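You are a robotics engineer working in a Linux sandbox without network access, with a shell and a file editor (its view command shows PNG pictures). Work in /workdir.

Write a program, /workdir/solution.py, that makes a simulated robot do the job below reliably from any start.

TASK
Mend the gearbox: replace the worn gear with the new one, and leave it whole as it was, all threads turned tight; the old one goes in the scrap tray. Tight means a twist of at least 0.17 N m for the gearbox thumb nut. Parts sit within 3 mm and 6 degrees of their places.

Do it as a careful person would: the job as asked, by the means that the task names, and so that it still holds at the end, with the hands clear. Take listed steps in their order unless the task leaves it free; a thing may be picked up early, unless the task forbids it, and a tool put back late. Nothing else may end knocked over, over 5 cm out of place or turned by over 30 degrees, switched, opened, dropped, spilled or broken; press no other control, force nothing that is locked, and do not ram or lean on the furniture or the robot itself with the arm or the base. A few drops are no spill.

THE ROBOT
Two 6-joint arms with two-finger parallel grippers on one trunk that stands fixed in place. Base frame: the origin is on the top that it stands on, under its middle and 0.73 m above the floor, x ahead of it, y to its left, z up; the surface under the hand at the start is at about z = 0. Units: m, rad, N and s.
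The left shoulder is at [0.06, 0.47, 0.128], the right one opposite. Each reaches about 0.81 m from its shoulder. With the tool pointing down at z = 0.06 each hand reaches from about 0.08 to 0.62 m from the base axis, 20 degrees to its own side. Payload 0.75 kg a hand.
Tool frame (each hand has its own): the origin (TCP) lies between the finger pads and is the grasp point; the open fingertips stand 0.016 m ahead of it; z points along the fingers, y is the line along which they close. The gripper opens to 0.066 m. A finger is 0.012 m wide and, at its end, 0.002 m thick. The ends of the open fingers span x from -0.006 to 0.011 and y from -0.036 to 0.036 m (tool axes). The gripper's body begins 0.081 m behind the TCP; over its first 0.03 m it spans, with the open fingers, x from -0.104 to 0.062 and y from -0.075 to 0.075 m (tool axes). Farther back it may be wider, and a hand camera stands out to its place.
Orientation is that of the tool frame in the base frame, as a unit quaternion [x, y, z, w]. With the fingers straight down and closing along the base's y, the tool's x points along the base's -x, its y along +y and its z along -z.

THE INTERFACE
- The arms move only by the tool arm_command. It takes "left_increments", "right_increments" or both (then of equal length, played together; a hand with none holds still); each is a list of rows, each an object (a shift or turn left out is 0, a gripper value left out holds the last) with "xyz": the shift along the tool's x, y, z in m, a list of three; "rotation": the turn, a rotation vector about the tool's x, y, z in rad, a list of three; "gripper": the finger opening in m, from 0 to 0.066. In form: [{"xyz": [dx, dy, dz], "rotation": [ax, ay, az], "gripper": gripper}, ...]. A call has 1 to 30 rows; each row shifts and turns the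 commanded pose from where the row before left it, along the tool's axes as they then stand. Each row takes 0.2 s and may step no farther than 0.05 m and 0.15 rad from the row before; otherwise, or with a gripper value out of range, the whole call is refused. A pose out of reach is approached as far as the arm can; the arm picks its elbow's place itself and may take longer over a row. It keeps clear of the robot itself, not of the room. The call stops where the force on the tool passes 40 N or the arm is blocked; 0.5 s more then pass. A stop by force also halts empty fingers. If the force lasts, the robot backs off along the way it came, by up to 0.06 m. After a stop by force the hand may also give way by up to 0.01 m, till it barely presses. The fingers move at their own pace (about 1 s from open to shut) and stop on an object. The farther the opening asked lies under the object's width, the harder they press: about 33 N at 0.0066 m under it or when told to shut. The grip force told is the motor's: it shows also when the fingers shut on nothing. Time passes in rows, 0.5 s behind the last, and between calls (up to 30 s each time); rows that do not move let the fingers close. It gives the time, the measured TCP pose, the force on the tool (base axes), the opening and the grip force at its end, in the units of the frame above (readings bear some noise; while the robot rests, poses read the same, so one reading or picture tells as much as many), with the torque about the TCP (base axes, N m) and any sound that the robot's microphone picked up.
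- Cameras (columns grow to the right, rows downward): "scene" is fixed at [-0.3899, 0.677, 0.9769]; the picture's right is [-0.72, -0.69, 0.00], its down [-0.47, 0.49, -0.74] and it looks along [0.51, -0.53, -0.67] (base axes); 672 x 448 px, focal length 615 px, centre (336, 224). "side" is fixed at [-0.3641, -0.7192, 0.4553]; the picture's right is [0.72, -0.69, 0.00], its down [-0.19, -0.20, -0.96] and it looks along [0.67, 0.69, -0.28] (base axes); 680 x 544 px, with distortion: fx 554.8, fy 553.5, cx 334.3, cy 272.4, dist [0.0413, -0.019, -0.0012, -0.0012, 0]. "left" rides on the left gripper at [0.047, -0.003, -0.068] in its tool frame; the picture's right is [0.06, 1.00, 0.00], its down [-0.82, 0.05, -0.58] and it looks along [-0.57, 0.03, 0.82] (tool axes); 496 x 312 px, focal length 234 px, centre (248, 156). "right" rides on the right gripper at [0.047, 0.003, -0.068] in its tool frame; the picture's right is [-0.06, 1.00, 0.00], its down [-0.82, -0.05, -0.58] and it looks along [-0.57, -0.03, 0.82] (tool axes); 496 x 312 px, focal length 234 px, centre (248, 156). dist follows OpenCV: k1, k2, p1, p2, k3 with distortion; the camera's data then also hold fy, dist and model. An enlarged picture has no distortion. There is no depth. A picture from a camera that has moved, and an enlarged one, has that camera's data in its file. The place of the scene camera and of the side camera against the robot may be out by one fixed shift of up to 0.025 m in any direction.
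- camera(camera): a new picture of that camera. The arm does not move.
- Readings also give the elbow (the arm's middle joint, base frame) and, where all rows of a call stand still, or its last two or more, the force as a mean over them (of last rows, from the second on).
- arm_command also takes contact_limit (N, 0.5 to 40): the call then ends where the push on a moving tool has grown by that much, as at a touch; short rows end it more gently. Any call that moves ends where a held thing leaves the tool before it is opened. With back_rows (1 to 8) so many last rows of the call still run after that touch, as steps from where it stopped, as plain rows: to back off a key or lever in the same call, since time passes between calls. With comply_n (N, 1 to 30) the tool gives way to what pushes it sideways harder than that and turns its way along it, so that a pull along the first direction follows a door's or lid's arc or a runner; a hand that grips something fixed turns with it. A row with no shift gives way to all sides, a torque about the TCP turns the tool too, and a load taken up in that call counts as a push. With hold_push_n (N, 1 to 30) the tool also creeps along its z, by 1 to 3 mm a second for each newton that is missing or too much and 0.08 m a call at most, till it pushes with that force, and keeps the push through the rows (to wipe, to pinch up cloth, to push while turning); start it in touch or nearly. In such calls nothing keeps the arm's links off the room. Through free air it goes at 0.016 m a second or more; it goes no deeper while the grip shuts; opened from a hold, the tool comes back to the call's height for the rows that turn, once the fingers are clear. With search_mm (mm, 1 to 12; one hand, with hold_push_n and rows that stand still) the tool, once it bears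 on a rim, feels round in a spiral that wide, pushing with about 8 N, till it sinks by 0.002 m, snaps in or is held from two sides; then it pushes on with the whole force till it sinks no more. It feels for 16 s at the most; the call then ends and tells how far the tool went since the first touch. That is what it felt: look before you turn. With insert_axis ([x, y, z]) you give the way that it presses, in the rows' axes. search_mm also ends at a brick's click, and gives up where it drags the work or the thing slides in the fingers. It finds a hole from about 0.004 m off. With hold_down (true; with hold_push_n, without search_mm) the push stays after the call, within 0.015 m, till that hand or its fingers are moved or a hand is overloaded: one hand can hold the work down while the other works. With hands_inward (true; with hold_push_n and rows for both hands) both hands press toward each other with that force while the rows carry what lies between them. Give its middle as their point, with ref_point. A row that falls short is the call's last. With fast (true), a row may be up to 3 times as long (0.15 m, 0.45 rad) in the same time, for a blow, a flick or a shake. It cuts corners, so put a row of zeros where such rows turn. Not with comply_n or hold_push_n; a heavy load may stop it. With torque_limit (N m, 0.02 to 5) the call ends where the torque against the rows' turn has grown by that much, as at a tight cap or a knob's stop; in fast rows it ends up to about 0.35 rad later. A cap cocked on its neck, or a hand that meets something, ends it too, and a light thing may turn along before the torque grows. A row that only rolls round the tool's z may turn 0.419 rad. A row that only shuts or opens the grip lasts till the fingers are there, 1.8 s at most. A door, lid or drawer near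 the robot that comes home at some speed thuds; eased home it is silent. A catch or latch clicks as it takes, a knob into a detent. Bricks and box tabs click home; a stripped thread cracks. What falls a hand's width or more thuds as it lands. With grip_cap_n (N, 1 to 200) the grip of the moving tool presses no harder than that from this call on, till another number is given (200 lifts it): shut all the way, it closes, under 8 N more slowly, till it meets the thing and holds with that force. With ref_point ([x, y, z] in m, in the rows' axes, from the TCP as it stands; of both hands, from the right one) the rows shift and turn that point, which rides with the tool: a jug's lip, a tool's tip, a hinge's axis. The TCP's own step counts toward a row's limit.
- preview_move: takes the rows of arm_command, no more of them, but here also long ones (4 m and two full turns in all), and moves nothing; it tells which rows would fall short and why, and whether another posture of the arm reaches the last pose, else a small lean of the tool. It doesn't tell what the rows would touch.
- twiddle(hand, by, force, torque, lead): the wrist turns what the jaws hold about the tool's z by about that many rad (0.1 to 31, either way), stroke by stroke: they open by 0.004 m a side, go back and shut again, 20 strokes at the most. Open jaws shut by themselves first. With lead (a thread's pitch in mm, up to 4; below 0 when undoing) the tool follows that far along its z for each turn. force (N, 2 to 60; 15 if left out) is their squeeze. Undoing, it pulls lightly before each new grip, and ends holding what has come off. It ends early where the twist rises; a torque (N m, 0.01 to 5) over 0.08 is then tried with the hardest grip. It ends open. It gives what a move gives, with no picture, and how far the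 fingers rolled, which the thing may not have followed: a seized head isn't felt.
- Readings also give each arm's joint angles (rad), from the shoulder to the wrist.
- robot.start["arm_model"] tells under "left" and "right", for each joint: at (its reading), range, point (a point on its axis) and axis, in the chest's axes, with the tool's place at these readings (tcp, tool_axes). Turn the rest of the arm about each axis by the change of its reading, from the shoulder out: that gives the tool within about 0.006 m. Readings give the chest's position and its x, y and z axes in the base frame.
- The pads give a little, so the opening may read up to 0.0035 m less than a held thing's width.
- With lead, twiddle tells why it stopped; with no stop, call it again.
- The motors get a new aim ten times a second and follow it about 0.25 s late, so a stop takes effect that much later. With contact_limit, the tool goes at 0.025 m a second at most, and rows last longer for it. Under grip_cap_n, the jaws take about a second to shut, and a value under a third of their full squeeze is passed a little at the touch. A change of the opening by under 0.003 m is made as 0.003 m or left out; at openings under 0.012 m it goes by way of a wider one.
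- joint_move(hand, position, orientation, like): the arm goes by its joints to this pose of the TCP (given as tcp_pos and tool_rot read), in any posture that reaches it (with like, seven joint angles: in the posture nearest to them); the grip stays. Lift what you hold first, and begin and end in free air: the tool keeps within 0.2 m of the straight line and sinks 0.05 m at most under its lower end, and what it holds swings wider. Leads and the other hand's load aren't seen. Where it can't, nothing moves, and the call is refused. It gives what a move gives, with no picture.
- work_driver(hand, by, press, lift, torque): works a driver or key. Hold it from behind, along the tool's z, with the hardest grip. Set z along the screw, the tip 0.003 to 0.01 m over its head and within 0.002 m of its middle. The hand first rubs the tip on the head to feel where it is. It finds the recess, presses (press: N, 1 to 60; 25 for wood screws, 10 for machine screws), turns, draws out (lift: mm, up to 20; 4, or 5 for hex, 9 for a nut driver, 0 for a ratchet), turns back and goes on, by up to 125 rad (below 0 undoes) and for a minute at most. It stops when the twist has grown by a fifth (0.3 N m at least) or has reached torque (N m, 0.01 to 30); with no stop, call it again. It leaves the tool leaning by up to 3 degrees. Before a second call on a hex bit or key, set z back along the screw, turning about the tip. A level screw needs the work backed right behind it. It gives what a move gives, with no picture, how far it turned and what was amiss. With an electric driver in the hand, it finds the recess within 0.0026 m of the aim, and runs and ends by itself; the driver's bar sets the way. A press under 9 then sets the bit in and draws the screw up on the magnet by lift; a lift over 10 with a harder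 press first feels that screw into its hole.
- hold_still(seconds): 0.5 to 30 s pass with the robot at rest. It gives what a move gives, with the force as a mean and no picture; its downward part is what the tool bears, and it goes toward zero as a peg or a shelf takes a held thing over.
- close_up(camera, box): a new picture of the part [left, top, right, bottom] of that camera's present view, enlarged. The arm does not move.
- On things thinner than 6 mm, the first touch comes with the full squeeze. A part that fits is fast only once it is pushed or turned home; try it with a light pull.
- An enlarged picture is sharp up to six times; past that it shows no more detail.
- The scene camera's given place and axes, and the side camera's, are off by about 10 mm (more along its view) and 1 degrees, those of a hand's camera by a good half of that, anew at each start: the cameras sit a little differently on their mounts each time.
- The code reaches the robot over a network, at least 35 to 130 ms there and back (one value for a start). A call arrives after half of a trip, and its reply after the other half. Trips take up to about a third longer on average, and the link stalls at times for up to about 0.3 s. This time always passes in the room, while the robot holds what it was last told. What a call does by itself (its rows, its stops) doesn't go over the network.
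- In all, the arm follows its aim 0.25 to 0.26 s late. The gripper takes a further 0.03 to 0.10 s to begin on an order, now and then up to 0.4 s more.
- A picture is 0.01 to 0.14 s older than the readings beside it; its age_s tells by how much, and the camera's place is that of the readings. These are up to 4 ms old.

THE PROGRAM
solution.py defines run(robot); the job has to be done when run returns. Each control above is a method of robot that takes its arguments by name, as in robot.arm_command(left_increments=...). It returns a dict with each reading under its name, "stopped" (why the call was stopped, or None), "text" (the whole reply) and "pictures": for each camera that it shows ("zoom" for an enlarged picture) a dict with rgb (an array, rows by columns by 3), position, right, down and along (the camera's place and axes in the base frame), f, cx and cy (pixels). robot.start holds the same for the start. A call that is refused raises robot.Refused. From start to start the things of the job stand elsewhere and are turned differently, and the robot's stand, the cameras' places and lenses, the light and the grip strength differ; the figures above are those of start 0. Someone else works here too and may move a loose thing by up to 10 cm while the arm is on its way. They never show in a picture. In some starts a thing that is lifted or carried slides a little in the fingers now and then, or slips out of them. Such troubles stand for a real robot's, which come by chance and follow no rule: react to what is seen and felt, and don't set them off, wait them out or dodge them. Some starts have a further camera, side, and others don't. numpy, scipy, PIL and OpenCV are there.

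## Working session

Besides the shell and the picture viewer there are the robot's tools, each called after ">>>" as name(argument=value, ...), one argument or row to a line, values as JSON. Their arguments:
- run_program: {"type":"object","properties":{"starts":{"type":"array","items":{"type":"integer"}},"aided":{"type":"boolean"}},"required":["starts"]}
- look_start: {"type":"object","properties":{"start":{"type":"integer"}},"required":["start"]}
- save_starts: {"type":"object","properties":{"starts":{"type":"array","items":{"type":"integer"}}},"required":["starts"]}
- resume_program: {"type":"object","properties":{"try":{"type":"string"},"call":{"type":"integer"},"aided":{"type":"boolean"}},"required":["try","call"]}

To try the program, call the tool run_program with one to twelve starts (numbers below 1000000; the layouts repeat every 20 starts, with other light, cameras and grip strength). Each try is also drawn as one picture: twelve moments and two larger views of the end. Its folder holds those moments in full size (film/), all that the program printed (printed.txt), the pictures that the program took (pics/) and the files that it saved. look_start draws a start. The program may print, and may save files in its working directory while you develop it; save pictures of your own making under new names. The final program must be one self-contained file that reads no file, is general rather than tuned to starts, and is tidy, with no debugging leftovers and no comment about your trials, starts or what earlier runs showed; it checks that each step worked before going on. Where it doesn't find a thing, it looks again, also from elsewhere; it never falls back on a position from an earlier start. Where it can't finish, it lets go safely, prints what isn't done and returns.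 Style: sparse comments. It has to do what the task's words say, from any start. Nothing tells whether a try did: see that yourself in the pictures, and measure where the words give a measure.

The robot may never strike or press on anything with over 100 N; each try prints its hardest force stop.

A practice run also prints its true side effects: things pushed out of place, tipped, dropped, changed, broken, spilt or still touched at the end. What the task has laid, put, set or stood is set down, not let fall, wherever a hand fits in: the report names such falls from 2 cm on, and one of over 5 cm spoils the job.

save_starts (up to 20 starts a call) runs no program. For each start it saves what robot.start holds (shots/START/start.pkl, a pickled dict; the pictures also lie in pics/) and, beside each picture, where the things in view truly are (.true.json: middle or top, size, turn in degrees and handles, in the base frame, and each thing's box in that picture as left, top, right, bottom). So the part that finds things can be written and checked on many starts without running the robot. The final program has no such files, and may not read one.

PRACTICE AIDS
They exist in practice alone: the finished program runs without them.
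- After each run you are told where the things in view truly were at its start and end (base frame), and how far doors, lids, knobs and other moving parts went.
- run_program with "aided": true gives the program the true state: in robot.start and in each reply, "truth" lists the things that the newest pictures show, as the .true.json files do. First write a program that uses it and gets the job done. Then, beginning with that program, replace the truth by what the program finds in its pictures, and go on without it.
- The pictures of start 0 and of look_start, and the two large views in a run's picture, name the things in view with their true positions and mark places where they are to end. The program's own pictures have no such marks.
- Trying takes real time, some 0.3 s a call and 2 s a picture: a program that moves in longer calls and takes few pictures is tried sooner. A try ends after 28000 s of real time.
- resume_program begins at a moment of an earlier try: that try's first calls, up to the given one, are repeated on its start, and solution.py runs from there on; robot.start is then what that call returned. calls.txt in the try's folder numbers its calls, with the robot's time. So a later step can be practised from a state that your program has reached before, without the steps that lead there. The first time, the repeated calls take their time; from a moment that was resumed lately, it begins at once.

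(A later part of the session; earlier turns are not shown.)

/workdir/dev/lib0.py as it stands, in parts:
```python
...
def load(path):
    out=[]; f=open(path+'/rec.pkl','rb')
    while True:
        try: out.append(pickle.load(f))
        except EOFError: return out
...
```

```bash
cd /workdir; cat dev/job0.py; cat dev/harness.py; cat dev/off.py; cat dev/lib0.py; cat dev/devlog.py; cat solution.py
```

```text
from arm import *
from harness import *
U=np.array([MM]*3+[DEG]*3)
STUD=0.088
def nut_solids(): return [Prism(circle(.012,32),.006,.0164,1.5*MM),Prism(circle(.0068,32),0,.006,1.5*MM)]
class Shape:
    def __init__(s,solids): s.solids=solids
    def __call__(s,eye): return outline(s.solids,eye)
class Job:
    def __init__(self,robot,case):
        self.robot=robot
        self.arms=[Arm(robot,'left'),Arm(robot,'right')]
        self.survey=Survey(case,self.arms)
        self.nuts={1:0.0,-1:0.0}; self.bridge=True; self.gears={-1,0,1}
    def at(self,x,y,z,yaw=-90): return self.survey.case@pose((x,y,z),downward(yaw*DEG))
    def gearbox(self):
        S=[Prism(oblong(-.0395,.0395,-.1035,.1035),0.009,.0432,3*MM,foot=False)]
        if self.bridge: S+=[Prism(rounded(.01405,.1,.008),.073,.081,3*MM)]+[Ring(.0033,.081,(0,y),12) for y in (-.036,0,.036)]
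        S+=[Ring(.0026,.0448,(a*.031,b*.095),8) for a in (-1,1) for b in (-1,1)]
        for s in (-1,1):
            S+=[Prism(circle(.0069,32,(0,s*.088)),.043,.073)]
            if s in self.nuts: S+=[Placed(pose((0,s*.088,.081+self.nuts[s])),[Prism(circle(.0125,16),.006,.0174,None),Prism(circle(.0068,16),0,.006,None)])]
        S+=[Prism(circle(r,16,(0,y)),z0,z1,None) for k,r,y,z0,z1 in [(0,.026,0,.053,.062),(-1,.026,-.036,.043,.052),(1,.022,.036,.043,.052)] if k in self.gears]
        S+=[Prism(oblong(-.055,.055,.135,.221),.009,.031,None)]
        return Shape(S)
    def look(self,arm):
        v=arm.picture()
        if arm.fingers is None:
            arm.mount=arm.fingers=locate([(v,finger_shape(arm.width),None)],arm.told_mount,moved(spread(4,4,9,.5,.5,.5),arm.told_mount)).X
        prior,cov=self.survey.expect(arm); H=arm.here(); G=self.survey.case
        f=locate([(v,self.gearbox(),finger_cover(arm.fingers,arm.width))],prior,2*cov+spread(.5,.5,.5,.2,.2,.2))
        s=miss(H,G@inv(f.X)@arm.mount)
        if f.share>0.35 and f.hits>15: self.survey.learn(arm,f.X,4*f.cov)
        note('look',arm.clock,round(f.share,2),int(f.hits),'surprise',np.round(s/U,2),'at',np.round((inv(self.survey.case)@arm.here())[:3,3]*1e3,1),'G',np.round(miss(np.eye(4),self.survey.case)[[0,1,5]]/U[[0,1,5]],1),'m',np.round(gap(arm.fingers,arm.mount)/U,2))
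        return v
    def find(self,arm,v,shape,T,cov):
        f=locate([(v,shape,finger_cover(arm.fingers,arm.width))],inv(arm.eye())@T,cov)
        return arm.eye()@f.X,f

    def tn(self,w='nut'): return [(o['centre'],o['yaw'],o['tilt'],o['foot_top_z']) for o in self.robot.truth if w in o['name']]
    def over(self,arm,x,y,z):
        H=arm.here(); yaw=np.arctan2(-H[1,0],-H[0,0])
        return pose(apply(self.survey.case,[x,y,z]),downward(yaw))
    def rel(self,T): return np.round((inv(self.survey.case)@T)[:3,3]*1e3,2)
    def nut_height(self,arm,side,v,guess,sd=1.5):
        P,f=self.find(arm,v,Shape(nut_solids()),self.survey.case@pose((0,side*.088,.081+guess)),spread(.4,.4,sd,.3,.3,.1))
        note('NUT',self.rel(P),'guess',round(guess*1e3,2),round(f.share,2),self.tn())
        return self.rel(P)[2]*MM-.081
    def settle(self,arm,goal,**k):
        arm.settle(goal,**k); e=miss(arm.here(),goal)
        assert np.abs(e/U).max()<3,('unsettled',e/U)
    def unscrew(self,L,side):
        look=self.look; y=side*.088; yaw=-90 if L.side=='left' else 90
        L.move(self.at(0,y,.19,yaw),width=0.04); look(L)
        L.move(self.at(0,y,.125,yaw)); look(L)
        for a in (1.2,-2.9):
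            L.play(L.roll_rows(a-L.aim[5])); look(L)
            assert abs(L.q[5]-a)<.1
        self.settle(L,self.over(L,0,y,.123),side=1*MM,height=3*MM)
        L.move(self.over(L,0,y,.100),pace=.008,width=.034)
        for k in range(7):
            if k%2==0: self.nuts[side]=self.nut_height(L,side,look(L),self.nuts[side])
            self.settle(L,self.over(L,0,y,.100+self.nuts[side]),side=.6*MM,height=2*MM)
            L.play([{'gripper':0.0}]+L.roll_rows(2.9-L.aim[5])); self.nuts[side]+=5.8/6.283*MM
            note('turned',k,L.clock,L.width,self.rel(L.here()),L.force,L.reply['left_moment'],L.q[5])
            self.survey.stir(.7*MM,.3*DEG)
            if k<6: L.play([{'gripper':0.034}]+L.roll_rows(-2.9-L.aim[5]))
        H=L.here(); L.move(shifted(H,np.array([0,0,.004])),free=False)
        dz=L.here()[2,3]-H[2,3]; note('pull dz',dz,L.force,L.width)
        h=self.nut_height(L,side,look(L),self.nuts[side]+dz/2,2.5)
        assert h>.0075
        del self.nuts[side]
        L.move(shifted(L.here(),np.array([0,0,.012])),pace=.01)
        L.play(L.roll_rows(0-L.aim[5])); look(L)
"""Dev harness: recording robot, checkpoints."""
import pickle, os, time
from devlog import note
class Rec:
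    def __init__(s,robot,base=0):
        s._r=robot; s.start=robot.start; s.Refused=robot.Refused; s.n=base; s._f=open('rec.pkl','wb'); pickle.dump(('start',{},robot.start,None),s._f); s.tag=None; s.truth={}
    def __getattr__(s,n):
        if n.startswith('__'): raise AttributeError(n)
        f=getattr(s._r,n)
        def g(**k):
            r=f(**k); s.n+=1; pickle.dump((n,k,r,s.tag),s._f); s._f.flush()
            if r.get('truth'): s.truth=r['truth']
            return r
        return g
def checkpoint(job,name):
    r=job.robot
    job.robot=None
    for a in job.arms: a.robot=None
    pickle.dump((job,r.n),open('cp_%s.pkl'%name,'wb'))
    job.robot=r
    for a in job.arms: a.robot=r
    note('CHECKPOINT',name,'call',r.n,'clock',max(a.clock for a in job.arms),time.strftime('%H:%M:%S'))
def restore(robot,path):
    job,n=pickle.load(open(path,'rb'))
    job.robot=Rec(robot,n)
    for a in job.arms: a.robot=job.robot
    return job
"""Offline helpers: pictures of a run with camera poses in the gearbox frame."""
import sys; sys.path.insert(0,'/workdir/dev')
from lib0 import load
from job0 import *
def views(run):
    out=[]; last=None
    for i,(n,k,r,t) in enumerate(load(run)):
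        if 'left_width' in r: last=r
        if n in('camera','close_up'):
            p=list(r['pictures'].values())[0]; cam=k['camera']
            out.append(dict(i=i,cam=cam,zoom=n=='close_up',pic=p,width=last.get(cam+'_width'),truth=r.get('truth'),reply=last))
    return out
def rect(v,X,z,c,half,res):
    g=np.arange(-half,half,res); P=np.dstack(np.meshgrid(g+c[0],-g+c[1])+[np.full((len(g),len(g)),z)]) if isinstance(np.meshgrid(g,g),list) else np.dstack(list(np.meshgrid(g+c[0],-g+c[1]))+[np.full((len(g),len(g)),z)])
    uv=v.project(apply(X,P)).astype(np.float32)
    return cv2.remap(v.rgb,uv,None,cv2.INTER_CUBIC)
import numpy as np, pickle, os
from scipy.spatial.transform import Rotation as Rot
LOG=[]
def log(*a):
    open('log.txt','a').write(' '.join(str(x) for x in a)+'\n')
np.set_printoptions(precision=4,suppress=True,linewidth=200)
def down(yaw):
    return Rot.from_euler('z',yaw,degrees=True).as_matrix()@np.diag([-1.,1,-1])
class Arm:
    def __init__(s,robot,h):
        s.r=robot; s.h=h; s.upd(robot.start); s.cp=s.p.copy(); s.cR=s.R.copy()
    def upd(s,r):
        s.last=r
        if s.h+'_tcp_pos' in r:
            s.p=np.array(r[s.h+'_tcp_pos']); s.R=Rot.from_quat(r[s.h+'_tool_rot']).as_matrix()
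            s.q=np.array(r[s.h+'_joint angles']); s.F=np.array(r[s.h+'_contact_force']); s.M=np.array(r[s.h+'_moment']); s.w=r[s.h+'_width']
    def rows(s,p,R,step=0.03,rstep=0.14,g=None,n=1):
        rv=Rot.from_matrix(s.cR.T@R).as_rotvec(); d=p-s.cp
        n=max(n,int(np.ceil(np.linalg.norm(d)/step)),int(np.ceil(np.linalg.norm(rv)/rstep)))
        out=[]; Rc=s.cR.copy()
        for i in range(n):
            row={'xyz':(Rc.T@d/n).tolist(),'rotation':(rv/n).tolist()}
            if g is not None: row['gripper']=g
            out.append(row); Rc=Rc@Rot.from_rotvec(rv/n).as_matrix()
        s.cp=np.array(p,float); s.cR=R.copy()
        return out
    def cmd(s,rows,**k):
        r=s.r.arm_command(**{s.h+'_increments':rows},**k); s.upd(r); return r
    def go(s,p,R=None,still=0,g=None,step=0.03,n=1,**k):
        rows=s.rows(np.array(p,float),s.cR if R is None else R,g=g,step=step,n=n)+[{}]*still
        for i in range(0,len(rows),30): r=s.cmd(rows[i:i+30],**k)
        return r
    def st(s,t=''):
        log(t,s.h,'t',s.last.get('clock'),'cmd',s.cp,'err mm',np.round((s.p-s.cp)*1e3,1),'rot',np.round(np.degrees(Rot.from_matrix(s.R@s.cR.T).as_rotvec()),2),'q',s.q,'F',s.F,'M',s.M,'w',s.w,s.last.get('stopped'))

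class Rec:
    """Wraps the robot and records every call."""
    def __init__(s,robot):
        s._r=robot; s.start=robot.start; s.Refused=robot.Refused; s.calls=[]; s._f=open('rec.pkl','wb'); pickle.dump(('start',{},robot.start,None),s._f); s.tag=None
    def __getattr__(s,n):
        f=getattr(s._r,n)
        def g(**k):
            r=f(**k); pickle.dump((n,k,r,s.tag),s._f); s._f.flush(); return r
        return g
def load(path):
    out=[]; f=open(path+'/rec.pkl','rb')
    while True:
        try: out.append(pickle.load(f))
        except EOFError: return out
class Kin:
    def __init__(s,m,chest=(0,0,0.128)):
        I=[0,1,3,4,5,6]; s.I=I
        s.q0=np.array(m['at'])[I]; s.pt=np.array(m['point'])[I]+chest; a=np.array(m['axis'])[I]; s.ax=a/np.linalg.norm(a,axis=1)[:,None]
        s.p0=np.array(m['tcp'])+chest; s.R0=Rot.from_matrix(np.array(m['tool_axes']).T).as_matrix()
    def fk(s,q):
        R=np.eye(3); t=np.zeros(3); P=[];A=[]
        for i in range(6):
            P.append(R@s.pt[i]+t); A.append(R@s.ax[i])
            Ri=Rot.from_rotvec(s.ax[i]*(q[i]-s.q0[i])).as_matrix()
            t=t+R@(s.pt[i]-Ri@s.pt[i]); R=R@Ri
        p=R@s.p0+t; A=np.array(A); J=np.vstack([np.cross(A,p-np.array(P)).T,A.T])
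        return p,R@s.R0,J
    def ik(s,p,R,q):
        q=np.array(q,float)
        for i in range(30):
            a,B,J=s.fk(q); e=np.r_[p-a,Rot.from_matrix(R@B.T).as_rotvec()]
            if np.abs(e).max()<1e-7: break
            q+=np.linalg.solve(J,e)
        return q
import numpy as np
np.set_printoptions(precision=4,suppress=True,linewidth=200)
FILE='log.txt'
def note(*a):
    open(FILE,'a').write(' '.join(str(x) for x in a)+'\n')
import sys,os,time
sys.path.insert(0,'/workdir/dev')
from job0 import *
def run(robot):
    J=restore(robot,'/workdir/runs/011_start4/cp_nutsdown.pkl'); robot=J.robot
    L,R=J.arms; at=J.at; look=J.look
    L.move(at(0,.018,.11)); look(L)
    J.settle(L,at(0,.018,.11),side=.6*MM,height=3*MM); L.move(at(0,.018,.087),pace=.008); look(L); J.settle(L,at(0,.018,.087),height=1.5*MM)
    L.grip(0); look(L); H0=inv(J.survey.case)@L.here(); note('bridge',L.width,J.rel(L.here()))
    def b(dx,dy,dyaw,z): return J.survey.case@shifted(H0,np.array([dx*MM,dy*MM,z*MM,0,0,dyaw*DEG]))
    for dx,dy,dyaw in ((0,0,0),(1.2,0,0),(0,1.2,0),(0,0,.8),(2.5,0,0),(0,0,0)):
        note('TRIAL',dx,dy,dyaw)
        L.move(b(0,0,0,18),pace=.005,free=False); J.survey.stir(.5*MM,.3*DEG)
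        L.settle(b(dx,dy,dyaw,18),lean=.25*DEG); note('  at',np.round(miss(b(0,0,0,0),L.here())/U,2))
        for z in (12,7,2,-2):
            L.move(b(dx,dy,dyaw,z),pace=.004,free=False); e=miss(b(0,0,0,0),L.here())/U
            note('  down',z,np.round(e,2),L.force,L.reply['left_moment'])
            if e[2]-z>6: break
        if e[2]<1.5: look(L)
        else: L.picture()
        note(J.tn('bridge'),J.tn('output'))
    L.grip(.045); L.move(at(0,.018,.14),at(.09,.17,.14),at(.09,.17,.06),width=.04)
    nut=Shape(nut_solids()); P=J.survey.case@pose((.09,.17,.009))
    for z,c in ((.027,spread(3,3,2,.5,.5,.1)),(.027,spread(1,1,1,.5,.5,.1))):
        P,f=J.find(L,L.picture(),nut,P,c); note('parked',J.rel(P),f.share)
        g=pose(P[:3,3]+[0,0,.018],at(0,0,0)[:3,:3]); L.move(g,pace=.01)
    J.settle(L,g,height=1*MM); L.grip(0)
    P,f=J.find(L,L.picture(),nut,P,spread(1,1,1,.5,.5,.1)); held=inv(L.here())@P; note('held',held[:3,3],f.share)
    L.move(at(.09,.17,.125),at(0,.088,.125)); look(L)
    P,f=J.find(L,L.picture([166,90,330,193]),nut,L.here()@held,spread(1,1,1,1,1,.1)); note('held',(inv(L.here())@P)[:3,3],f.share)
    L.play(L.roll_rows(2.9-L.aim[5])); look(L)
    def over(z): return J.over(L,0,.088,z)@pose(-held[:3,3]*[1,1,0])
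    h=held[2,3]
    L.move(over(.091+h),pace=.006); look(L); J.settle(L,over(.091+h),height=1*MM)
    checkpoint(J,'overstud')
    for z in (.087,.084):
        L.move(over(z+h),pace=.004,free=False); note('down',z,J.rel(L.here()@held),L.force)
    J.nuts[1]=.006
    J.nut_height(L,1,look(L),.006)
    for k in range(9):
        slow=J.nuts[1]<1.3*MM
        if not slow:
            L.play(L.roll_rows(-2.9-L.aim[5]),torque_limit=.1); J.nuts[1]-=.92*MM
            note('turned',k,L.clock,L.width,J.rel(L.here()),L.force,L.reply['left_moment'],L.q[5])
        else:
            L.play(L.roll_rows(-2.9-L.aim[5],.1),torque_limit=.06); note('slow',L.clock,L.q[5],L.reply['left_moment'],L.reply['stopped'])
            if L.reply['stopped']:
                look(L); note(J.tn(),J.tn('output'))
                for i in range(14):
                    L.play(L.roll_rows(-.02)+[{},{},{}]); note('tight',i,'aim',round(L.aim[5],4),'q',round(L.q[5],4),L.reply['left_moment'],L.force,L.width)
                    if abs(L.reply['left_moment'][2])>.3: break
                note(L.reply['text'])
                J.survey.stir(1*MM,2*DEG); look(L); note(J.tn(),J.tn('output'))
                L.grip(.034); look(L); note(J.tn(),J.tn('output'))
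                break
        J.survey.stir(.7*MM,.3*DEG)
        L.play([{'gripper':0.034}]+L.roll_rows(2.9-L.aim[5]))
        J.nuts[1]=J.nut_height(L,1,look(L),J.nuts[1])
        J.settle(L,J.over(L,0,.088,.099+J.nuts[1]),side=.6*MM,height=1.5*MM)
        L.grip(0)
    checkpoint(J,'tight')
```

View /workdir/start0/pics/000_scene.png

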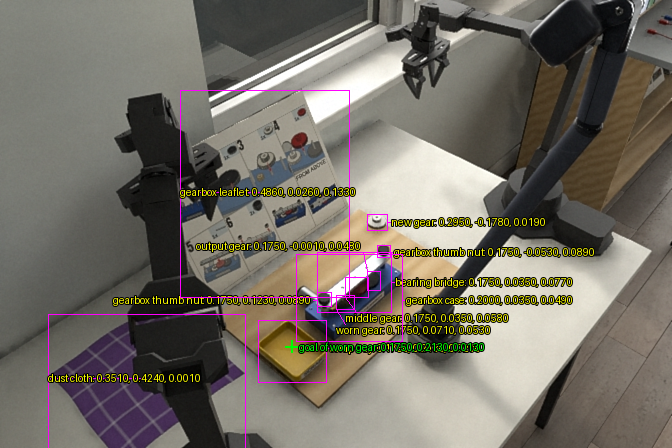

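```bash
cd /workdir; ls shots/4 shots/4/pics; cat shots/4/pics/*scene.true.json; cat dev/dv.py dev/jd.py dev/mos.py; ls runs/012_start4 runs/011_start4; cat runs/012_start4/printed.txt | head -50
```

```text
shots/4:
pics
start.pkl

shots/4/pics:
000_left.json
000_left.png
000_left.true.json
000_right.json
000_right.png
000_right.true.json
000_scene.json
000_scene.png
000_scene.true.json
000_side.json
000_side.png
000_side.true.json
{"time_s": 0.0, "things": [{"name": "output gear", "centre": [0.175, -0.001, 0.048], "size": [0.051, 0.051, 0.009], "yaw": -90.0, "tilt": 0, "foot_top_z": [0.043, 0.052], "box": [345, 283, 363, 305]}, {"name": "new gear", "centre": [0.248, -0.208, 0.014], "size": [0.043, 0.043, 0.019], "yaw": 92.0, "tilt": 14, "foot_top_z": [0.0, 0.029], "box": [392, 219, 417, 238]}, {"name": "middle gear", "centre": [0.175, 0.035, 0.058], "size": [0.051, 0.051, 0.029], "yaw": -90.0, "tilt": 0, "foot_top_z": [0.043, 0.072], "box": [318, 286, 346, 312]}, {"name": "bearing bridge", "centre": [0.175, 0.035, 0.077], "size": [0.2, 0.028, 0.008], "yaw": -90.0, "tilt": 0, "foot_top_z": [0.073, 0.081], "box": [275, 260, 380, 327]}, {"name": "gearbox thumb nut", "centre": [0.175, 0.123, 0.089], "size": [0.024, 0.024, 0.017], "yaw": -90.0, "tilt": 0, "foot_top_z": [0.081, 0.098], "box": [276, 303, 293, 320]}, {"name": "gearbox thumb nut", "centre": [0.175, -0.053, 0.089], "size": [0.024, 0.024, 0.017], "yaw": -90.0, "tilt": 0, "foot_top_z": [0.081, 0.098], "box": [364, 251, 380, 266]}, {"name": "worn gear", "centre": [0.175, 0.071, 0.053], "size": [0.043, 0.043, 0.019], "yaw": -90.0, "tilt": 0, "foot_top_z": [0.043, 0.062], "box": [302, 307, 326, 325]}, {"name": "scrap", "top": [0.175, 0.213, 0.013], "size": [0.079, 0.104], "yaw": -90.0}, {"name": "dust cloth", "centre":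 [0.351, 0.424, 0.001], "corners": [[0.218, 0.56, 0.002], [0.214, 0.3, 0.001], [0.477, 0.293, 0.001], [0.48, 0.553, 0.002]], "top_z": 0.002, "own_corners": [[0.218, 0.56, 0.002], [0.214, 0.3, 0.001], [0.477, 0.293, 0.001], [0.48, 0.553, 0.002]], "lies_open": 1.0, "box": [33, 281, 178, 448]}, {"name": "scrap tray", "centre": [0.175, 0.213, 0.02], "size": [0.085, 0.11, 0.022], "yaw": -90.0, "tilt": 0, "foot_top_z": [0.009, 0.031], "box": [198, 330, 280, 410]}]}import sys; sys.path.insert(0,'/workdir/dev')
from lib0 import *
from mos import mosaic
import cv2
def overlay(view,items,s=2,gamma=0.7,label=''):
    im=cv2.resize(view.rgb[:,:,::-1],None,fx=s,fy=s,interpolation=cv2.INTER_CUBIC)
    im=(255*(im/255.)**gamma).astype(np.uint8)
    cols=[(0,255,0),(255,0,255),(0,255,255),(255,255,0),(0,0,255)]
    for k,(X,E) in enumerate(items):
        if len(E)==0: continue
        P=E[:,:3]@X[:3,:3].T+X[:3,3]
        for u in (view.project(P)+0.5)*s-0.5:
            if abs(u).max()<1e4: cv2.circle(im,tuple(np.round(u*8).astype(int)),6,cols[k%5],-1,cv2.LINE_AA,3)
    cv2.putText(im,label,(4,im.shape[0]-8),0,0.6,(0,255,255),2)
    return im
import sys; sys.path.insert(0,'/workdir/dev')
from lib0 import load; from arm import *
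def table(run,side='left'):
    R=load(run); st=R[0][2]
    ch=Chain(st['arm_model'][side],pose(st['chest position']))
    def rd(r):
        T=pose(r[side+'_tcp_pos'],Rotation.from_quat(r[side+'_tool_rot']).as_matrix()); j=np.array(r[side+'_joint angles'])[JOINTS]*ch.sense
        return T,j,ch.solve(T,j)
    C,j,q=rd(st); a=q.copy(); out=[]
    for n,k,r,t in R[1:]:
        if n=='arm_command' and side+'_increments' in k:
            A=[]
            for row in k[side+'_increments']:
                C=C@step(np.r_[row.get('xyz',[0,0,0]),row.get('rotation',[0,0,0])].astype(float)); a=ch.solve(C,a); A.append(a)
            T,j2,q2=rd(r); out.append(dict(q0=q,j0=j,A=np.array(A),q1=q2,j1=j2,r=r,k=k)); q,j=q2,j2
            if r['stopped']: C=T; a=q
    return ch,out
if __name__=='__main__':
    ch,out=table(sys.argv[1])
    np.set_printoptions(precision=1,suppress=True,linewidth=200)
    for o in out:
        if len(o['A'])<=4 and len(o['A'])>=3:
            print('t %.1f'%o['r']['clock'],'push',(o['A'][-2]-o['q0'])*1e3,'rel',(o['A'][-1]-o['q0'])*1e3,'dq',(o['q1']-o['q0'])*1e3,'dj',(o['j1']-o['j0'])*1e3)
import sys,cv2,numpy as np
def mosaic(out,files,cols=3,w=640):
    ims=[]
    for f in files:
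        im=cv2.imread(f) if isinstance(f,str) else f
        h=int(im.shape[0]*w/im.shape[1]); im=cv2.resize(im,(w,h),interpolation=cv2.INTER_AREA if w<im.shape[1] else cv2.INTER_CUBIC)
        if isinstance(f,str): cv2.putText(im,f.split('/')[-1][:-4]+' '+f.split('/')[1][:16],(4,16),0,0.5,(0,255,0),1)
        ims.append(im)
    H=max(i.shape[0] for i in ims)
    ims=[np.vstack([i,np.zeros((H-i.shape[0],w,3),np.uint8)]) for i in ims]
    while len(ims)%cols: ims.append(np.zeros_like(ims[0]))
    cv2.imwrite(out,np.vstack([np.hstack(ims[i:i+cols]) for i in range(0,len(ims),cols)]))
if __name__=='__main__':
    mosaic(sys.argv[1],sys.argv[4:],int(sys.argv[2]),int(sys.argv[3]))
runs/011_start4:
calls.txt
cp_bridgedown.pkl
cp_nutsdown.pkl
cp_redup.pkl
cp_trials.pkl
film
film.png
log.txt
pics
printed.txt
rec.pkl
solution.py

runs/012_start4:
calls.txt
cp_overstud.pkl
cp_tight.pkl
film
film.png
log.txt
pics
printed.txt
rec.pkl
solution.py
```

```bash
cd /workdir; python3 - <<'E'
import sys; sys.path.insert(0,'dev')
import pickle, json, numpy as np
g=pickle.load(open('dev/gearviews.pkl','rb'))
print(type(g), len(g))
for x in g: print([type(a) for a in x] if not isinstance(x,dict) else x.keys())
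for s in range(20):
    t=json.load(open(f'shots/{s}/pics/000_scene.true.json'))['things']
    d={o['name']:o for o in t}
    st=pickle.load(open(f'shots/{s}/start.pkl','rb'))
    b=d.get('bearing bridge',{}).get('centre'); w=d.get('worn gear',{}).get('centre'); n=d.get('new gear',{})
    print(s,b,w,n.get('centre'),n.get('tilt'),n.get('size'),st['chest position'],st['left_tcp_pos'],st['right_tcp_pos'],list(st['pictures']))
E
ls runs/011_start4/pics | tr '\n' ' '; cat dev/gb.py
```

```text
<class 'list'> 4
[<class 'dict'>, <class 'dict'>, <class 'numpy.ndarray'>]
[<class 'dict'>, <class 'dict'>, <class 'numpy.ndarray'>]
[<class 'dict'>, <class 'dict'>, <class 'numpy.ndarray'>]
[<class 'dict'>, <class 'dict'>, <class 'numpy.ndarray'>]
0 [0.175, 0.035, 0.077] [0.175, 0.071, 0.053] [0.295, -0.178, 0.019] 0 [0.043, 0.043, 0.019] [-0.0, -0.0, 0.128] [0.2757, 0.3141, 0.3554] [0.396, -0.4693, 0.2048] ['scene', 'right', 'left', 'side']
1 [0.225, -0.015, 0.077] [0.225, 0.021, 0.053] [0.261, -0.226, 0.019] 0 [0.043, 0.043, 0.019] [0.0002, -0.0001, 0.1281] [0.3082, 0.1752, 0.2338] [0.3438, -0.0869, 0.2329] ['scene', 'right', 'left', 'side']
2 [0.175, -0.115, 0.077] [0.175, -0.079, 0.053] [0.267, -0.354, 0.015] 16 [0.043, 0.043, 0.019] [-0.0, -0.0, 0.1281] [0.289, 0.0271, 0.2326] [0.2762, -0.3143, 0.3173] ['scene', 'right', 'left', 'side']
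3 [0.225, -0.015, 0.077] [0.225, 0.021, 0.053] [0.273, -0.228, 0.019] 0 [0.043, 0.043, 0.019] [-0.0001, -0.0001, 0.1281] [0.2901, 0.2038, 0.2941] [0.3414, -0.0962, 0.2586] ['scene', 'right', 'left', 'side']
4 [0.175, 0.035, 0.077] [0.175, 0.071, 0.053] [0.248, -0.208, 0.014] 14 [0.043, 0.043, 0.019] [0.0, -0.0001, 0.1281] [0.3177, 0.4219, 0.2967] [0.3959, -0.4695, 0.2048] ['scene', 'right', 'left', 'side']
5 [0.175, -0.015, 0.077] [0.175, 0.021, 0.053] [0.292, -0.212, 0.019] 0 [0.043, 0.043, 0.019] [-0.0, -0.0, 0.1279] [0.2955, 0.1956, 0.266] [0.286, -0.0472, 0.2748] ['scene', 'right', 'left', 'side']
6 [0.325, -0.065, 0.077] [0.325, -0.029, 0.053] [0.341, -0.283, 0.019] 0 [0.043, 0.043, 0.019] [-0.0, -0.0, 0.1281] [0.3356, 0.1144, 0.2326] [0.3268, -0.1363, 0.2333] ['scene', 'right', 'left', 'side']
7 [0.175, -0.115, 0.077] [0.175, -0.079, 0.053] [0.325, -0.299, 0.019] 0 [0.043, 0.043, 0.019] [0.0, -0.0, 0.1279] [0.3963, 0.4698, 0.2542] [0.3245, -0.2643, 0.2578] ['scene', 'right', 'left', 'side']
8 [0.225, -0.065, 0.077] [0.225, -0.029, 0.053] [0.341, -0.256, 0.019] 0 [0.043, 0.043, 0.019] [-0.0, 0.0001, 0.128] [0.3258, 0.14, 0.2333] [0.3212, -0.1492, 0.2341] ['scene', 'right', 'left', 'side']
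9 [0.225, -0.065, 0.077] [0.225, -0.029, 0.053] [0.375, -0.238, 0.019] 0 [0.043, 0.043, 0.019] [-0.0, 0.0, 0.1281] [0.3441, 0.0864, 0.2326] [0.3236, -0.1453, 0.2337] ['scene', 'right', 'left', 'side']
10 [0.325, 0.035, 0.077] [0.325, 0.071, 0.053] [0.474, -0.16, 0.019] 0 [0.043, 0.043, 0.019] [-0.0002, 0.0, 0.128] [0.4393, 0.3751, 0.2339] [0.2894, -0.0171, 0.2313] ['scene', 'right', 'left', 'side']
11 [0.275, -0.165, 0.077] [0.275, -0.129, 0.053] [0.424, -0.291, 0.019] 0 [0.043, 0.043, 0.019] [-0.0002, -0.0001, 0.1281] [0.3968, 0.4707, 0.302] [0.339, -0.3391, 0.3068] ['scene', 'right', 'left', 'side']
12 [0.275, -0.015, 0.077] [0.275, 0.021, 0.053] [0.35, -0.193, 0.019] 0 [0.043, 0.043, 0.019] [-0.0001, -0.0, 0.128] [0.3428, 0.2397, 0.2345] [0.3449, -0.0817, 0.2323] ['scene', 'right', 'left', 'side']
13 [0.175, -0.065, 0.077] [0.175, -0.029, 0.053] [0.305, -0.162, 0.019] 0 [0.043, 0.043, 0.019] [0.0002, -0.0001, 0.128] [0.3406, 0.0975, 0.2334] [0.3049, -0.1806, 0.2965] ['scene', 'right', 'left', 'side']
14 [0.175, -0.115, 0.077] [0.175, -0.079, 0.053] [0.292, -0.303, 0.019] 0 [0.043, 0.043, 0.019] [0.0001, -0.0002, 0.1281] [0.2901, 0.0129, 0.2318] [0.3883, -0.3314, 0.235] ['scene', 'right', 'left', 'side']
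15 [0.325, -0.015, 0.077] [0.325, 0.021, 0.053] [0.445, -0.183, 0.019] 0 [0.043, 0.043, 0.019] [-0.0, -0.0002, 0.128] [0.3187, 0.1549, 0.2583] [0.3314, -0.1245, 0.2335] ['scene', 'right', 'left', 'side']
16 [0.175, -0.015, 0.077] [0.175, 0.021, 0.053] [0.25, -0.247, 0.016] 21 [0.043, 0.043, 0.019] [-0.0001, -0.0, 0.1279] [0.3111, 0.1701, 0.2342] [0.3501, -0.0554, 0.2327] ['scene', 'right', 'left', 'side']
17 [0.325, -0.065, 0.077] [0.325, -0.029, 0.053] [0.336, -0.216, 0.019] 0 [0.043, 0.043, 0.019] [0.0, 0.0002, 0.128] [0.3294, 0.1307, 0.2331] [0.3096, -0.1719, 0.2341] ['scene', 'right', 'left', 'side']
18 [0.225, -0.065, 0.077] [0.225, -0.029, 0.053] [0.262, -0.282, 0.019] 0 [0.043, 0.043, 0.019] [-0.0, 0.0001, 0.128] [0.3255, 0.1415, 0.2337] [0.3178, -0.1555, 0.2331] ['scene', 'right', 'left', 'side']
19 [0.275, 0.035, 0.077] [0.275, 0.071, 0.053] [0.414, -0.144, 0.019] 0 [0.043, 0.043, 0.019] [0.0001, 0.0002, 0.1279] [0.3214, 0.2685, 0.2668] [0.2845, -0.0602, 0.2786] ['scene', 'right', 'left', 'side']
000_left.json 000_left.png 000_right.json 000_right.png 000_scene.json 000_scene.png 000_side.json 000_side.png 002_right.json 002_right.png 003_zoom.json 003_zoom.png 006_right.json 006_right.png 007_zoom.json 007_zoom.png 009_right.json 009_right.png 010_zoom.json 010_zoom.png 014_right.json 014_right.png 017_right.json 017_right.png 019_right.json 019_right.png 022_right.json 022_right.png 024_right.json 024_right.png 034_right.json 034_right.png 045_right.json 045_right.png 057_right.json 057_right.png 063_right.json 063_right.png 066_right.json 066_right.png 074_left.json 074_left.png 077_left.json 077_left.png 079_left.json 079_left.png 081_left.json 081_left.png 087_left.json 087_left.png 100_left.json 100_left.png 108_left.json 108_left.png 115_left.json 115_left.png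 119_left.json 119_left.png 122_left.json 122_left.png 128_left.json 128_left.png 131_left.json 131_left.png 132_zoom.json 132_zoom.png 137_left.json 137_left.png 144_left.json 144_left.png 146_left.json 146_left.png 148_left.json 148_left.png 150_left.json 150_left.png 153_left.json 153_left.png 156_left.json 156_left.png 158_left.json 158_left.png 160_left.json 160_left.png 161_zoom.json 161_zoom.png 163_left.json 163_left.png 164_zoom.json 164_zoom.png 167_left.json 167_left.png 168_zoom.json 168_zoom.png 170_left.json 170_left.png 171_zoom.json 171_zoom.png 173_left.json 173_left.png 177_left.json 177_left.png 178_zoom.json 178_zoom.png 181_left.json 181_left.png 182_zoom.json 182_zoom.png 184_left.json 184_left.png 195_left.json 195_left.png 198_left.json 198_left.png 212_left.json 212_left.png 215_left.json 215_left.png 225_left.json 225_left.png 228_left.json 228_left.png 240_left.json 240_left.png 243_left.json 243_left.png 257_left.json 257_left.png from dv import *
from vis import *
import json
def tool(r,h): return pose(r[h+'_tcp_pos'],Rot.from_quat(r[h+'_tool_rot']).as_matrix())
def pic(p):
    j=json.load(open(p+'.json')); j['rgb']=cv2.imread(p+'.png')[:,:,::-1].copy(); return View(j)
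par=dict(hx=36,hy=104,top=42.5,sx=29,sy=97,sr=3,sz=43.5,bx=14,by=100,br=8,b0=73,b1=81,hr=3,nr=11.6,n1=98,n0=88,my=68,mz=27,mr=12,m1=90,x0=-115,x1=185,y1=225,post=7,neck=7)
def model(p):
    p={k:v*MM for k,v in p.items()}
    S=[Prism(oblong(-p['hx'],p['hx'],-p['hy'],p['hy']),0.009,p['top'],3*MM,foot=False),Prism(rounded(p['bx'],p['by'],p['br']),p['b0'],p['b1'],3*MM)]
    S+=[Prism(oblong(p['x0'],p['x1'],-p['y1'],p['y1']),0,0.009,10*MM,foot=False)]
    S+=[Ring(p['hr'],p['b1'],(0,y),12) for y in (-.036,0,.036)]
    S+=[Ring(p['sr'],p['sz'],(a*p['sx'],b*p['sy']),8) for a in (-1,1) for b in (-1,1)]
    for y in (-.088,.088):
        S+=[Prism(circle(p['nr'],32,(0,y)),p['n0'],p['n1']),Prism(circle(p['post'],32,(0,y)),p['top'],p['b0']),Prism(circle(p['neck'],32,(0,y)),p['b1'],p['n0'])]
    S+=[Placed(pose((0,p['my'],p['mz']),turn([0,np.pi/2,0])),[Prism(circle(p['mr'],32),p['hx'],p['m1'],3*MM,foot=False)])]
    S+=[Prism(circle(r,16,(0,y)),z0,z1,None) for r,y,z0,z1 in [(.026,0,.053,.062),(.026,-.036,.043,.052),(.022,.036,.043,.052)]]
    S+=[Prism(oblong(-.055,.055,.135,.221),.009,.031,None)]
    return lambda eye: outline(S,eye)
if __name__=='__main__':
    C=load('/workdir/runs/004_start4'); G=pose((0.175,0.035,0))
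    shots=[]; r0=None
    for n,k,r,t in C:
        if n=='arm_command': r0=r
        if n=='camera': shots.append(dict(v=[View(r['pictures']['left'])],r=r0,tag=t))
        if n=='close_up': shots[-1]['v'].append(View(r['pictures']['zoom']))
    v=shots[0]['v'][0]; X0=inv(v.told)@tool(shots[0]['r'],'left')
    fm=locate([(v,finger_shape(s['r']['left_width']),None) for s in shots[:9] for v in s['v']],X0,moved(spread(4,4,9,.5,.5,.5),X0)); M=fm.X
    print(gap(inv(X0),inv(M)),fm.share)
    for s in shots:
        s['cover']=finger_cover(M,s['r']['left_width']); s['X0']=M@inv(tool(s['r'],'left'))@G
        s['cov']=moved(spread(7,7,7,3,3,3),inv(tool(s['r'],'left'))@G)
    for st,g in ((4,(0.175,0.035,0)),(7,(0.175,-0.115,0))):
        for a in (1,9):
            vs=[pic(f'/workdir/runs/002_start{st}/pics/{i:03d}_zoom') for i in (a,a+1)]
            X=inv(vs[0].told)@pose(g); shots.append(dict(v=vs,cover=None,X0=X,cov=moved(spread(10,10,15,.8,.8,.8),X),r=None))
    sh=model(par)
    for s in shots:
        f=locate([(v,sh,s['cover']) for v in s['v']],s['X0'],s['cov']); s['X']=f.X; s['f']=f
    print([round(s['f'].share,2) for s in shots])
    use=shots[:8]+shots[-4:]
    keys=[k for k in par if k not in ('b1',)]; par0=dict(par)
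    for it in range(10):
        wd=[4,4,3,3,2,2,1.2,1,.8,.8][it]
        n=len(keys); H=np.zeros((n+6*len(use),)*2); b=np.zeros(len(H)); sh=model(par); shs=[model({**par,k:par[k]+1e-4}) for k in keys]
        for i,k in enumerate(keys): H[i,i]+=1/4; b[i]+=(par0[k]-par[k])/4
        for j,s in enumerate(use):
            eye=inv(s['X'])[:3,3]; E0=sh(eye); Es=[x(eye) for x in shs]; sl=slice(n+6*j,n+6*j+6)
            W0=np.linalg.inv(s['cov']); H[sl,sl]+=W0; b[sl]+=W0@gap(s['X'],s['X0'])
            for v in s['v']:
                P=apply(s['X'],E0[:,:3]); ok=(P[:,2]>.02)&v.inside(v.project(P))
                if s['cover']: ok&=~s['cover'](P)
                w=wd*max(1,v.f/3000)
                uv,nn,J=v.draw(s['X'],E0[ok]); D,W=v.candidates(uv,nn,int(2.5*w)+1); p=W*np.exp(-.5*(D/w)**2); p/=p.sum(1,keepdims=True)+.2
                A=np.zeros((ok.sum(),len(H))); A[:,sl]=J
                for i,E in enumerate(Es):
                    if len(E)==len(E0): A[:,i]=np.clip((J[:,:3]*(E[ok,:3]-E0[ok,:3])).sum(1)/1e-4,-30,30)
                H+=(A*p.sum(1)[:,None]).T@A/w**2; b+=A.T@(p*D).sum(1)/w**2
        x=np.linalg.solve(H,b)
        for i,k in enumerate(keys): par[k]+=x[i]
        for j,s in enumerate(use): s['X']=s['X']@step(x[n+6*j:n+6*j+6])
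    sd=np.sqrt(np.diag(np.linalg.inv(H))); print({k:(round(float(par[k]),2),round(float(sd[i]),2)) for i,k in enumerate(keys)})
    sh=model(par)
    for s in shots:
        f=locate([(v,sh,s['cover']) for v in s['v']],s['X'],s['cov']); s['X']=f.X; s['f']=f
        if s['r']:
            Tt=G@inv(f.X)@M; Tr=tool(s['r'],'left')
            print(round(f.share,2),s['tag'] and s['tag'][0],'true-read mm',np.round((Tt[:3,3]-Tr[:3,3])*1e3,2),'deg',np.round(np.degrees(Rot.from_matrix(Tt[:3,:3]@Tr[:3,:3].T).as_rotvec()),2),np.round(Tr[:3,3],4))
    mosaic('/workdir/view/a.png',[overlay(s['v'][k],[(s['X'],visible(s['v'][k],s['X'],sh,s['cover']))]) for s,k in [(shots[0],0),(shots[3],0),(shots[3],1),(shots[8],0),(shots[-4],0),(shots[-1],0)]],2,900)
```

```bash
cd /workdir; python3 dev/mos.py view/m.png 4 480 $(for s in $(seq 0 19); do echo shots/$s/pics/000_scene.png; done)
```

```text
(no output)
```

View /workdir/view/m.png

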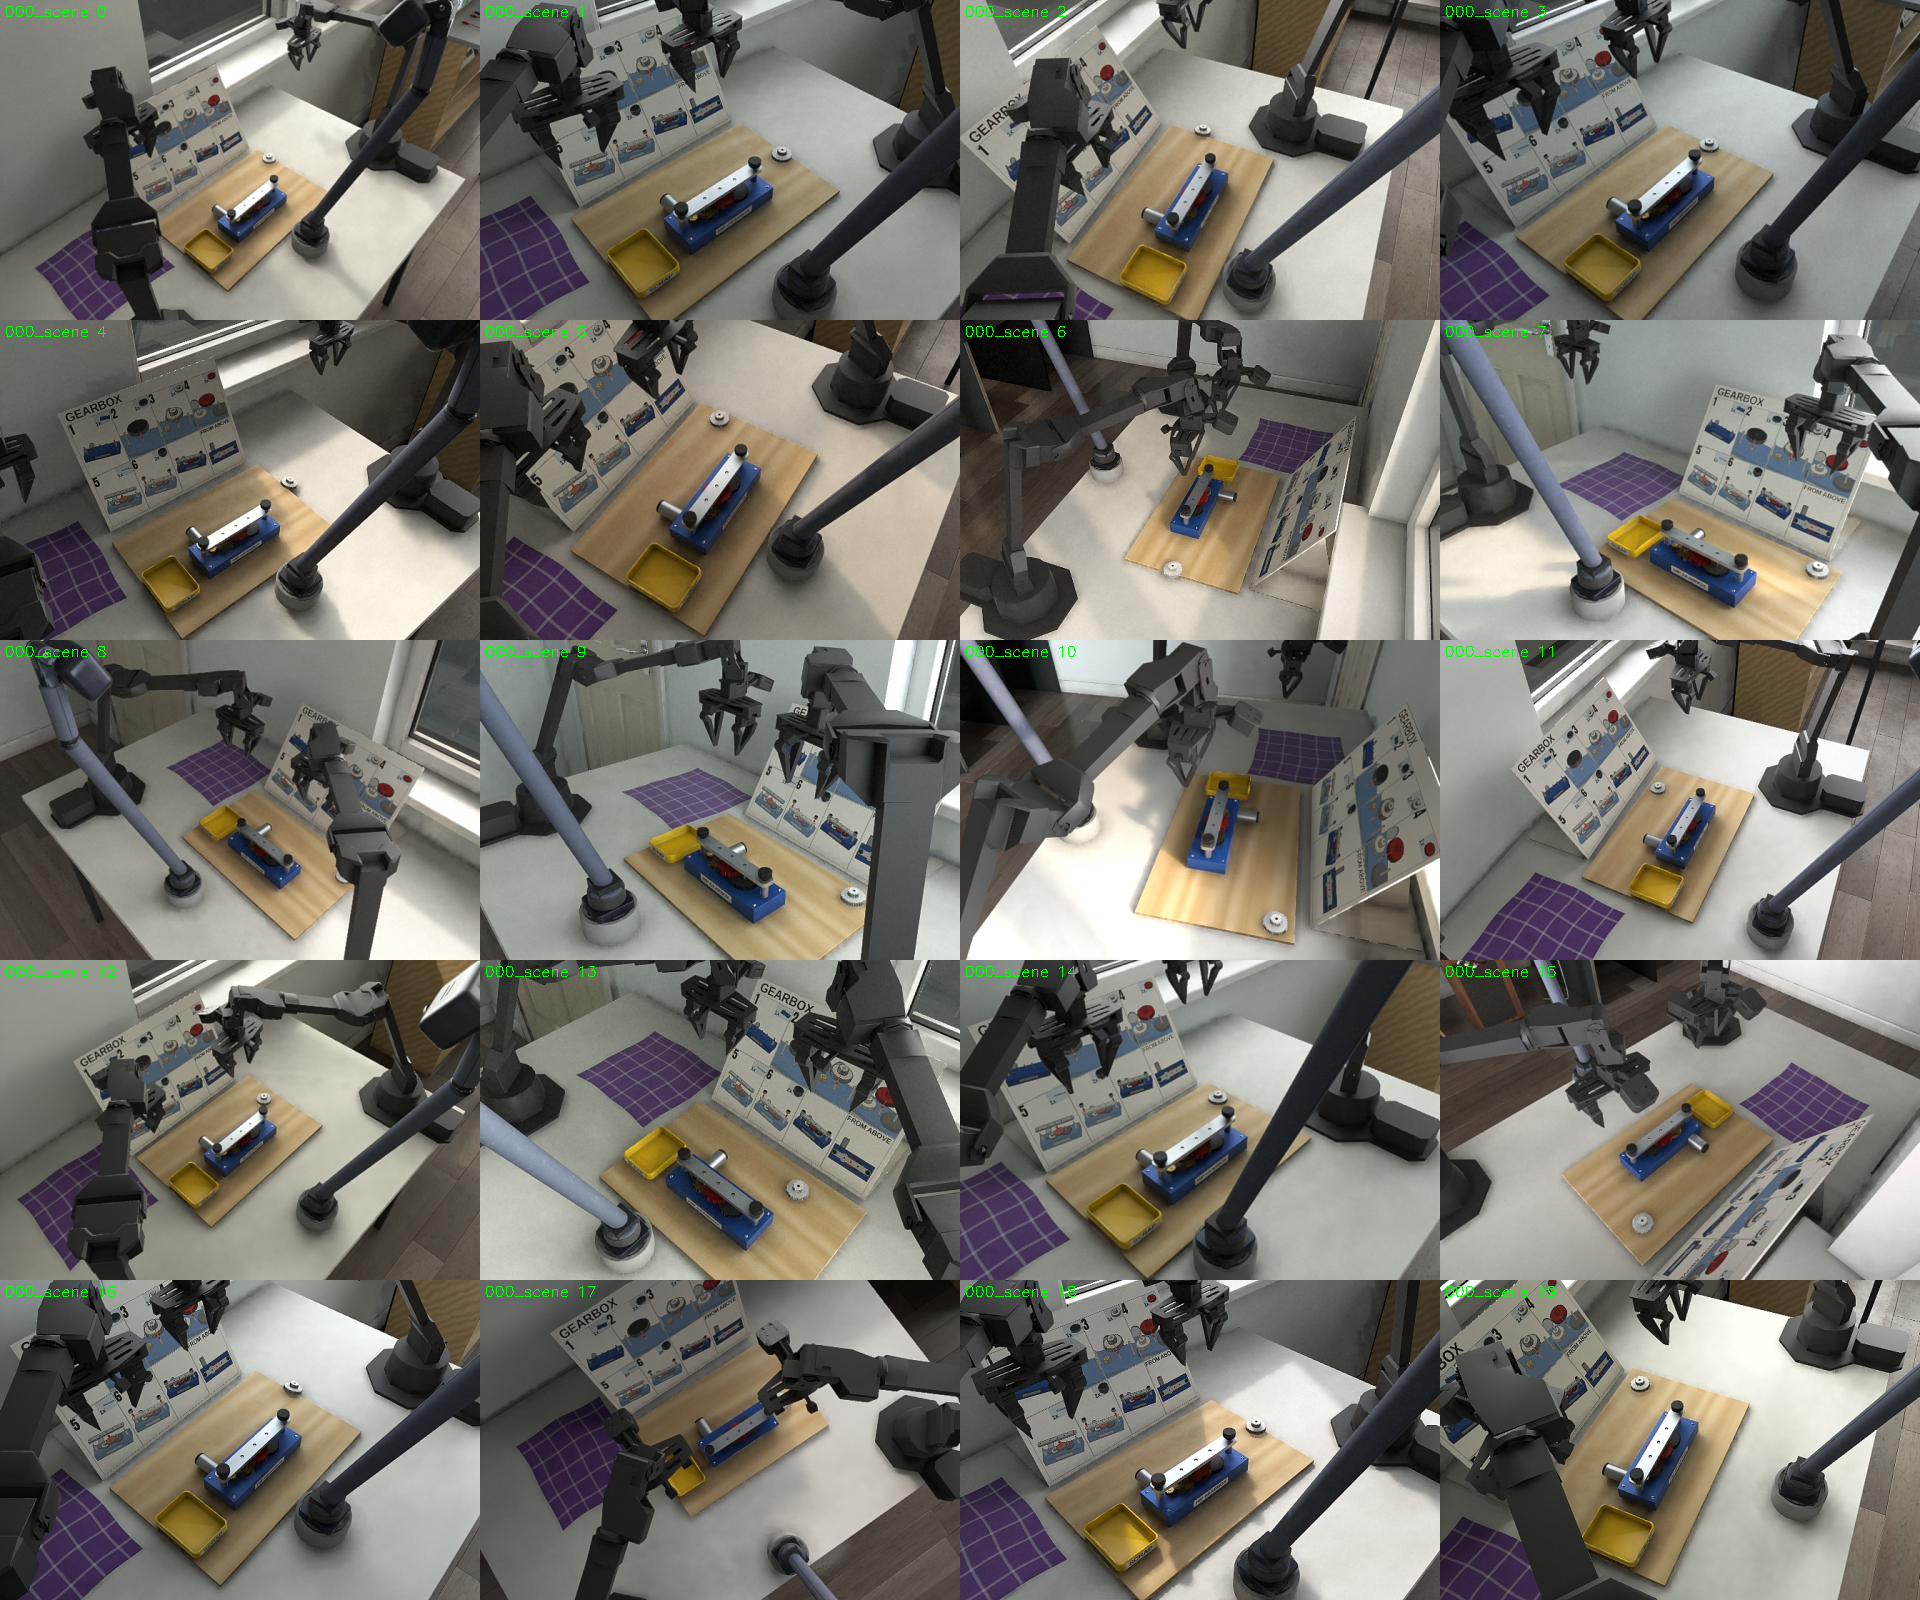

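```bash
cd /workdir; P=runs/011_start4/pics; python3 dev/mos.py view/m.png 3 640 $P/003_zoom.png $P/007_zoom.png $P/010_zoom.png $P/132_zoom.png $P/161_zoom.png $P/164_zoom.png $P/168_zoom.png $P/171_zoom.png $P/178_zoom.png $P/182_zoom.png runs/009_start4/pics/059_zoom.png runs/009_start4/pics/069_zoom.png
```

```text
(no output)
```

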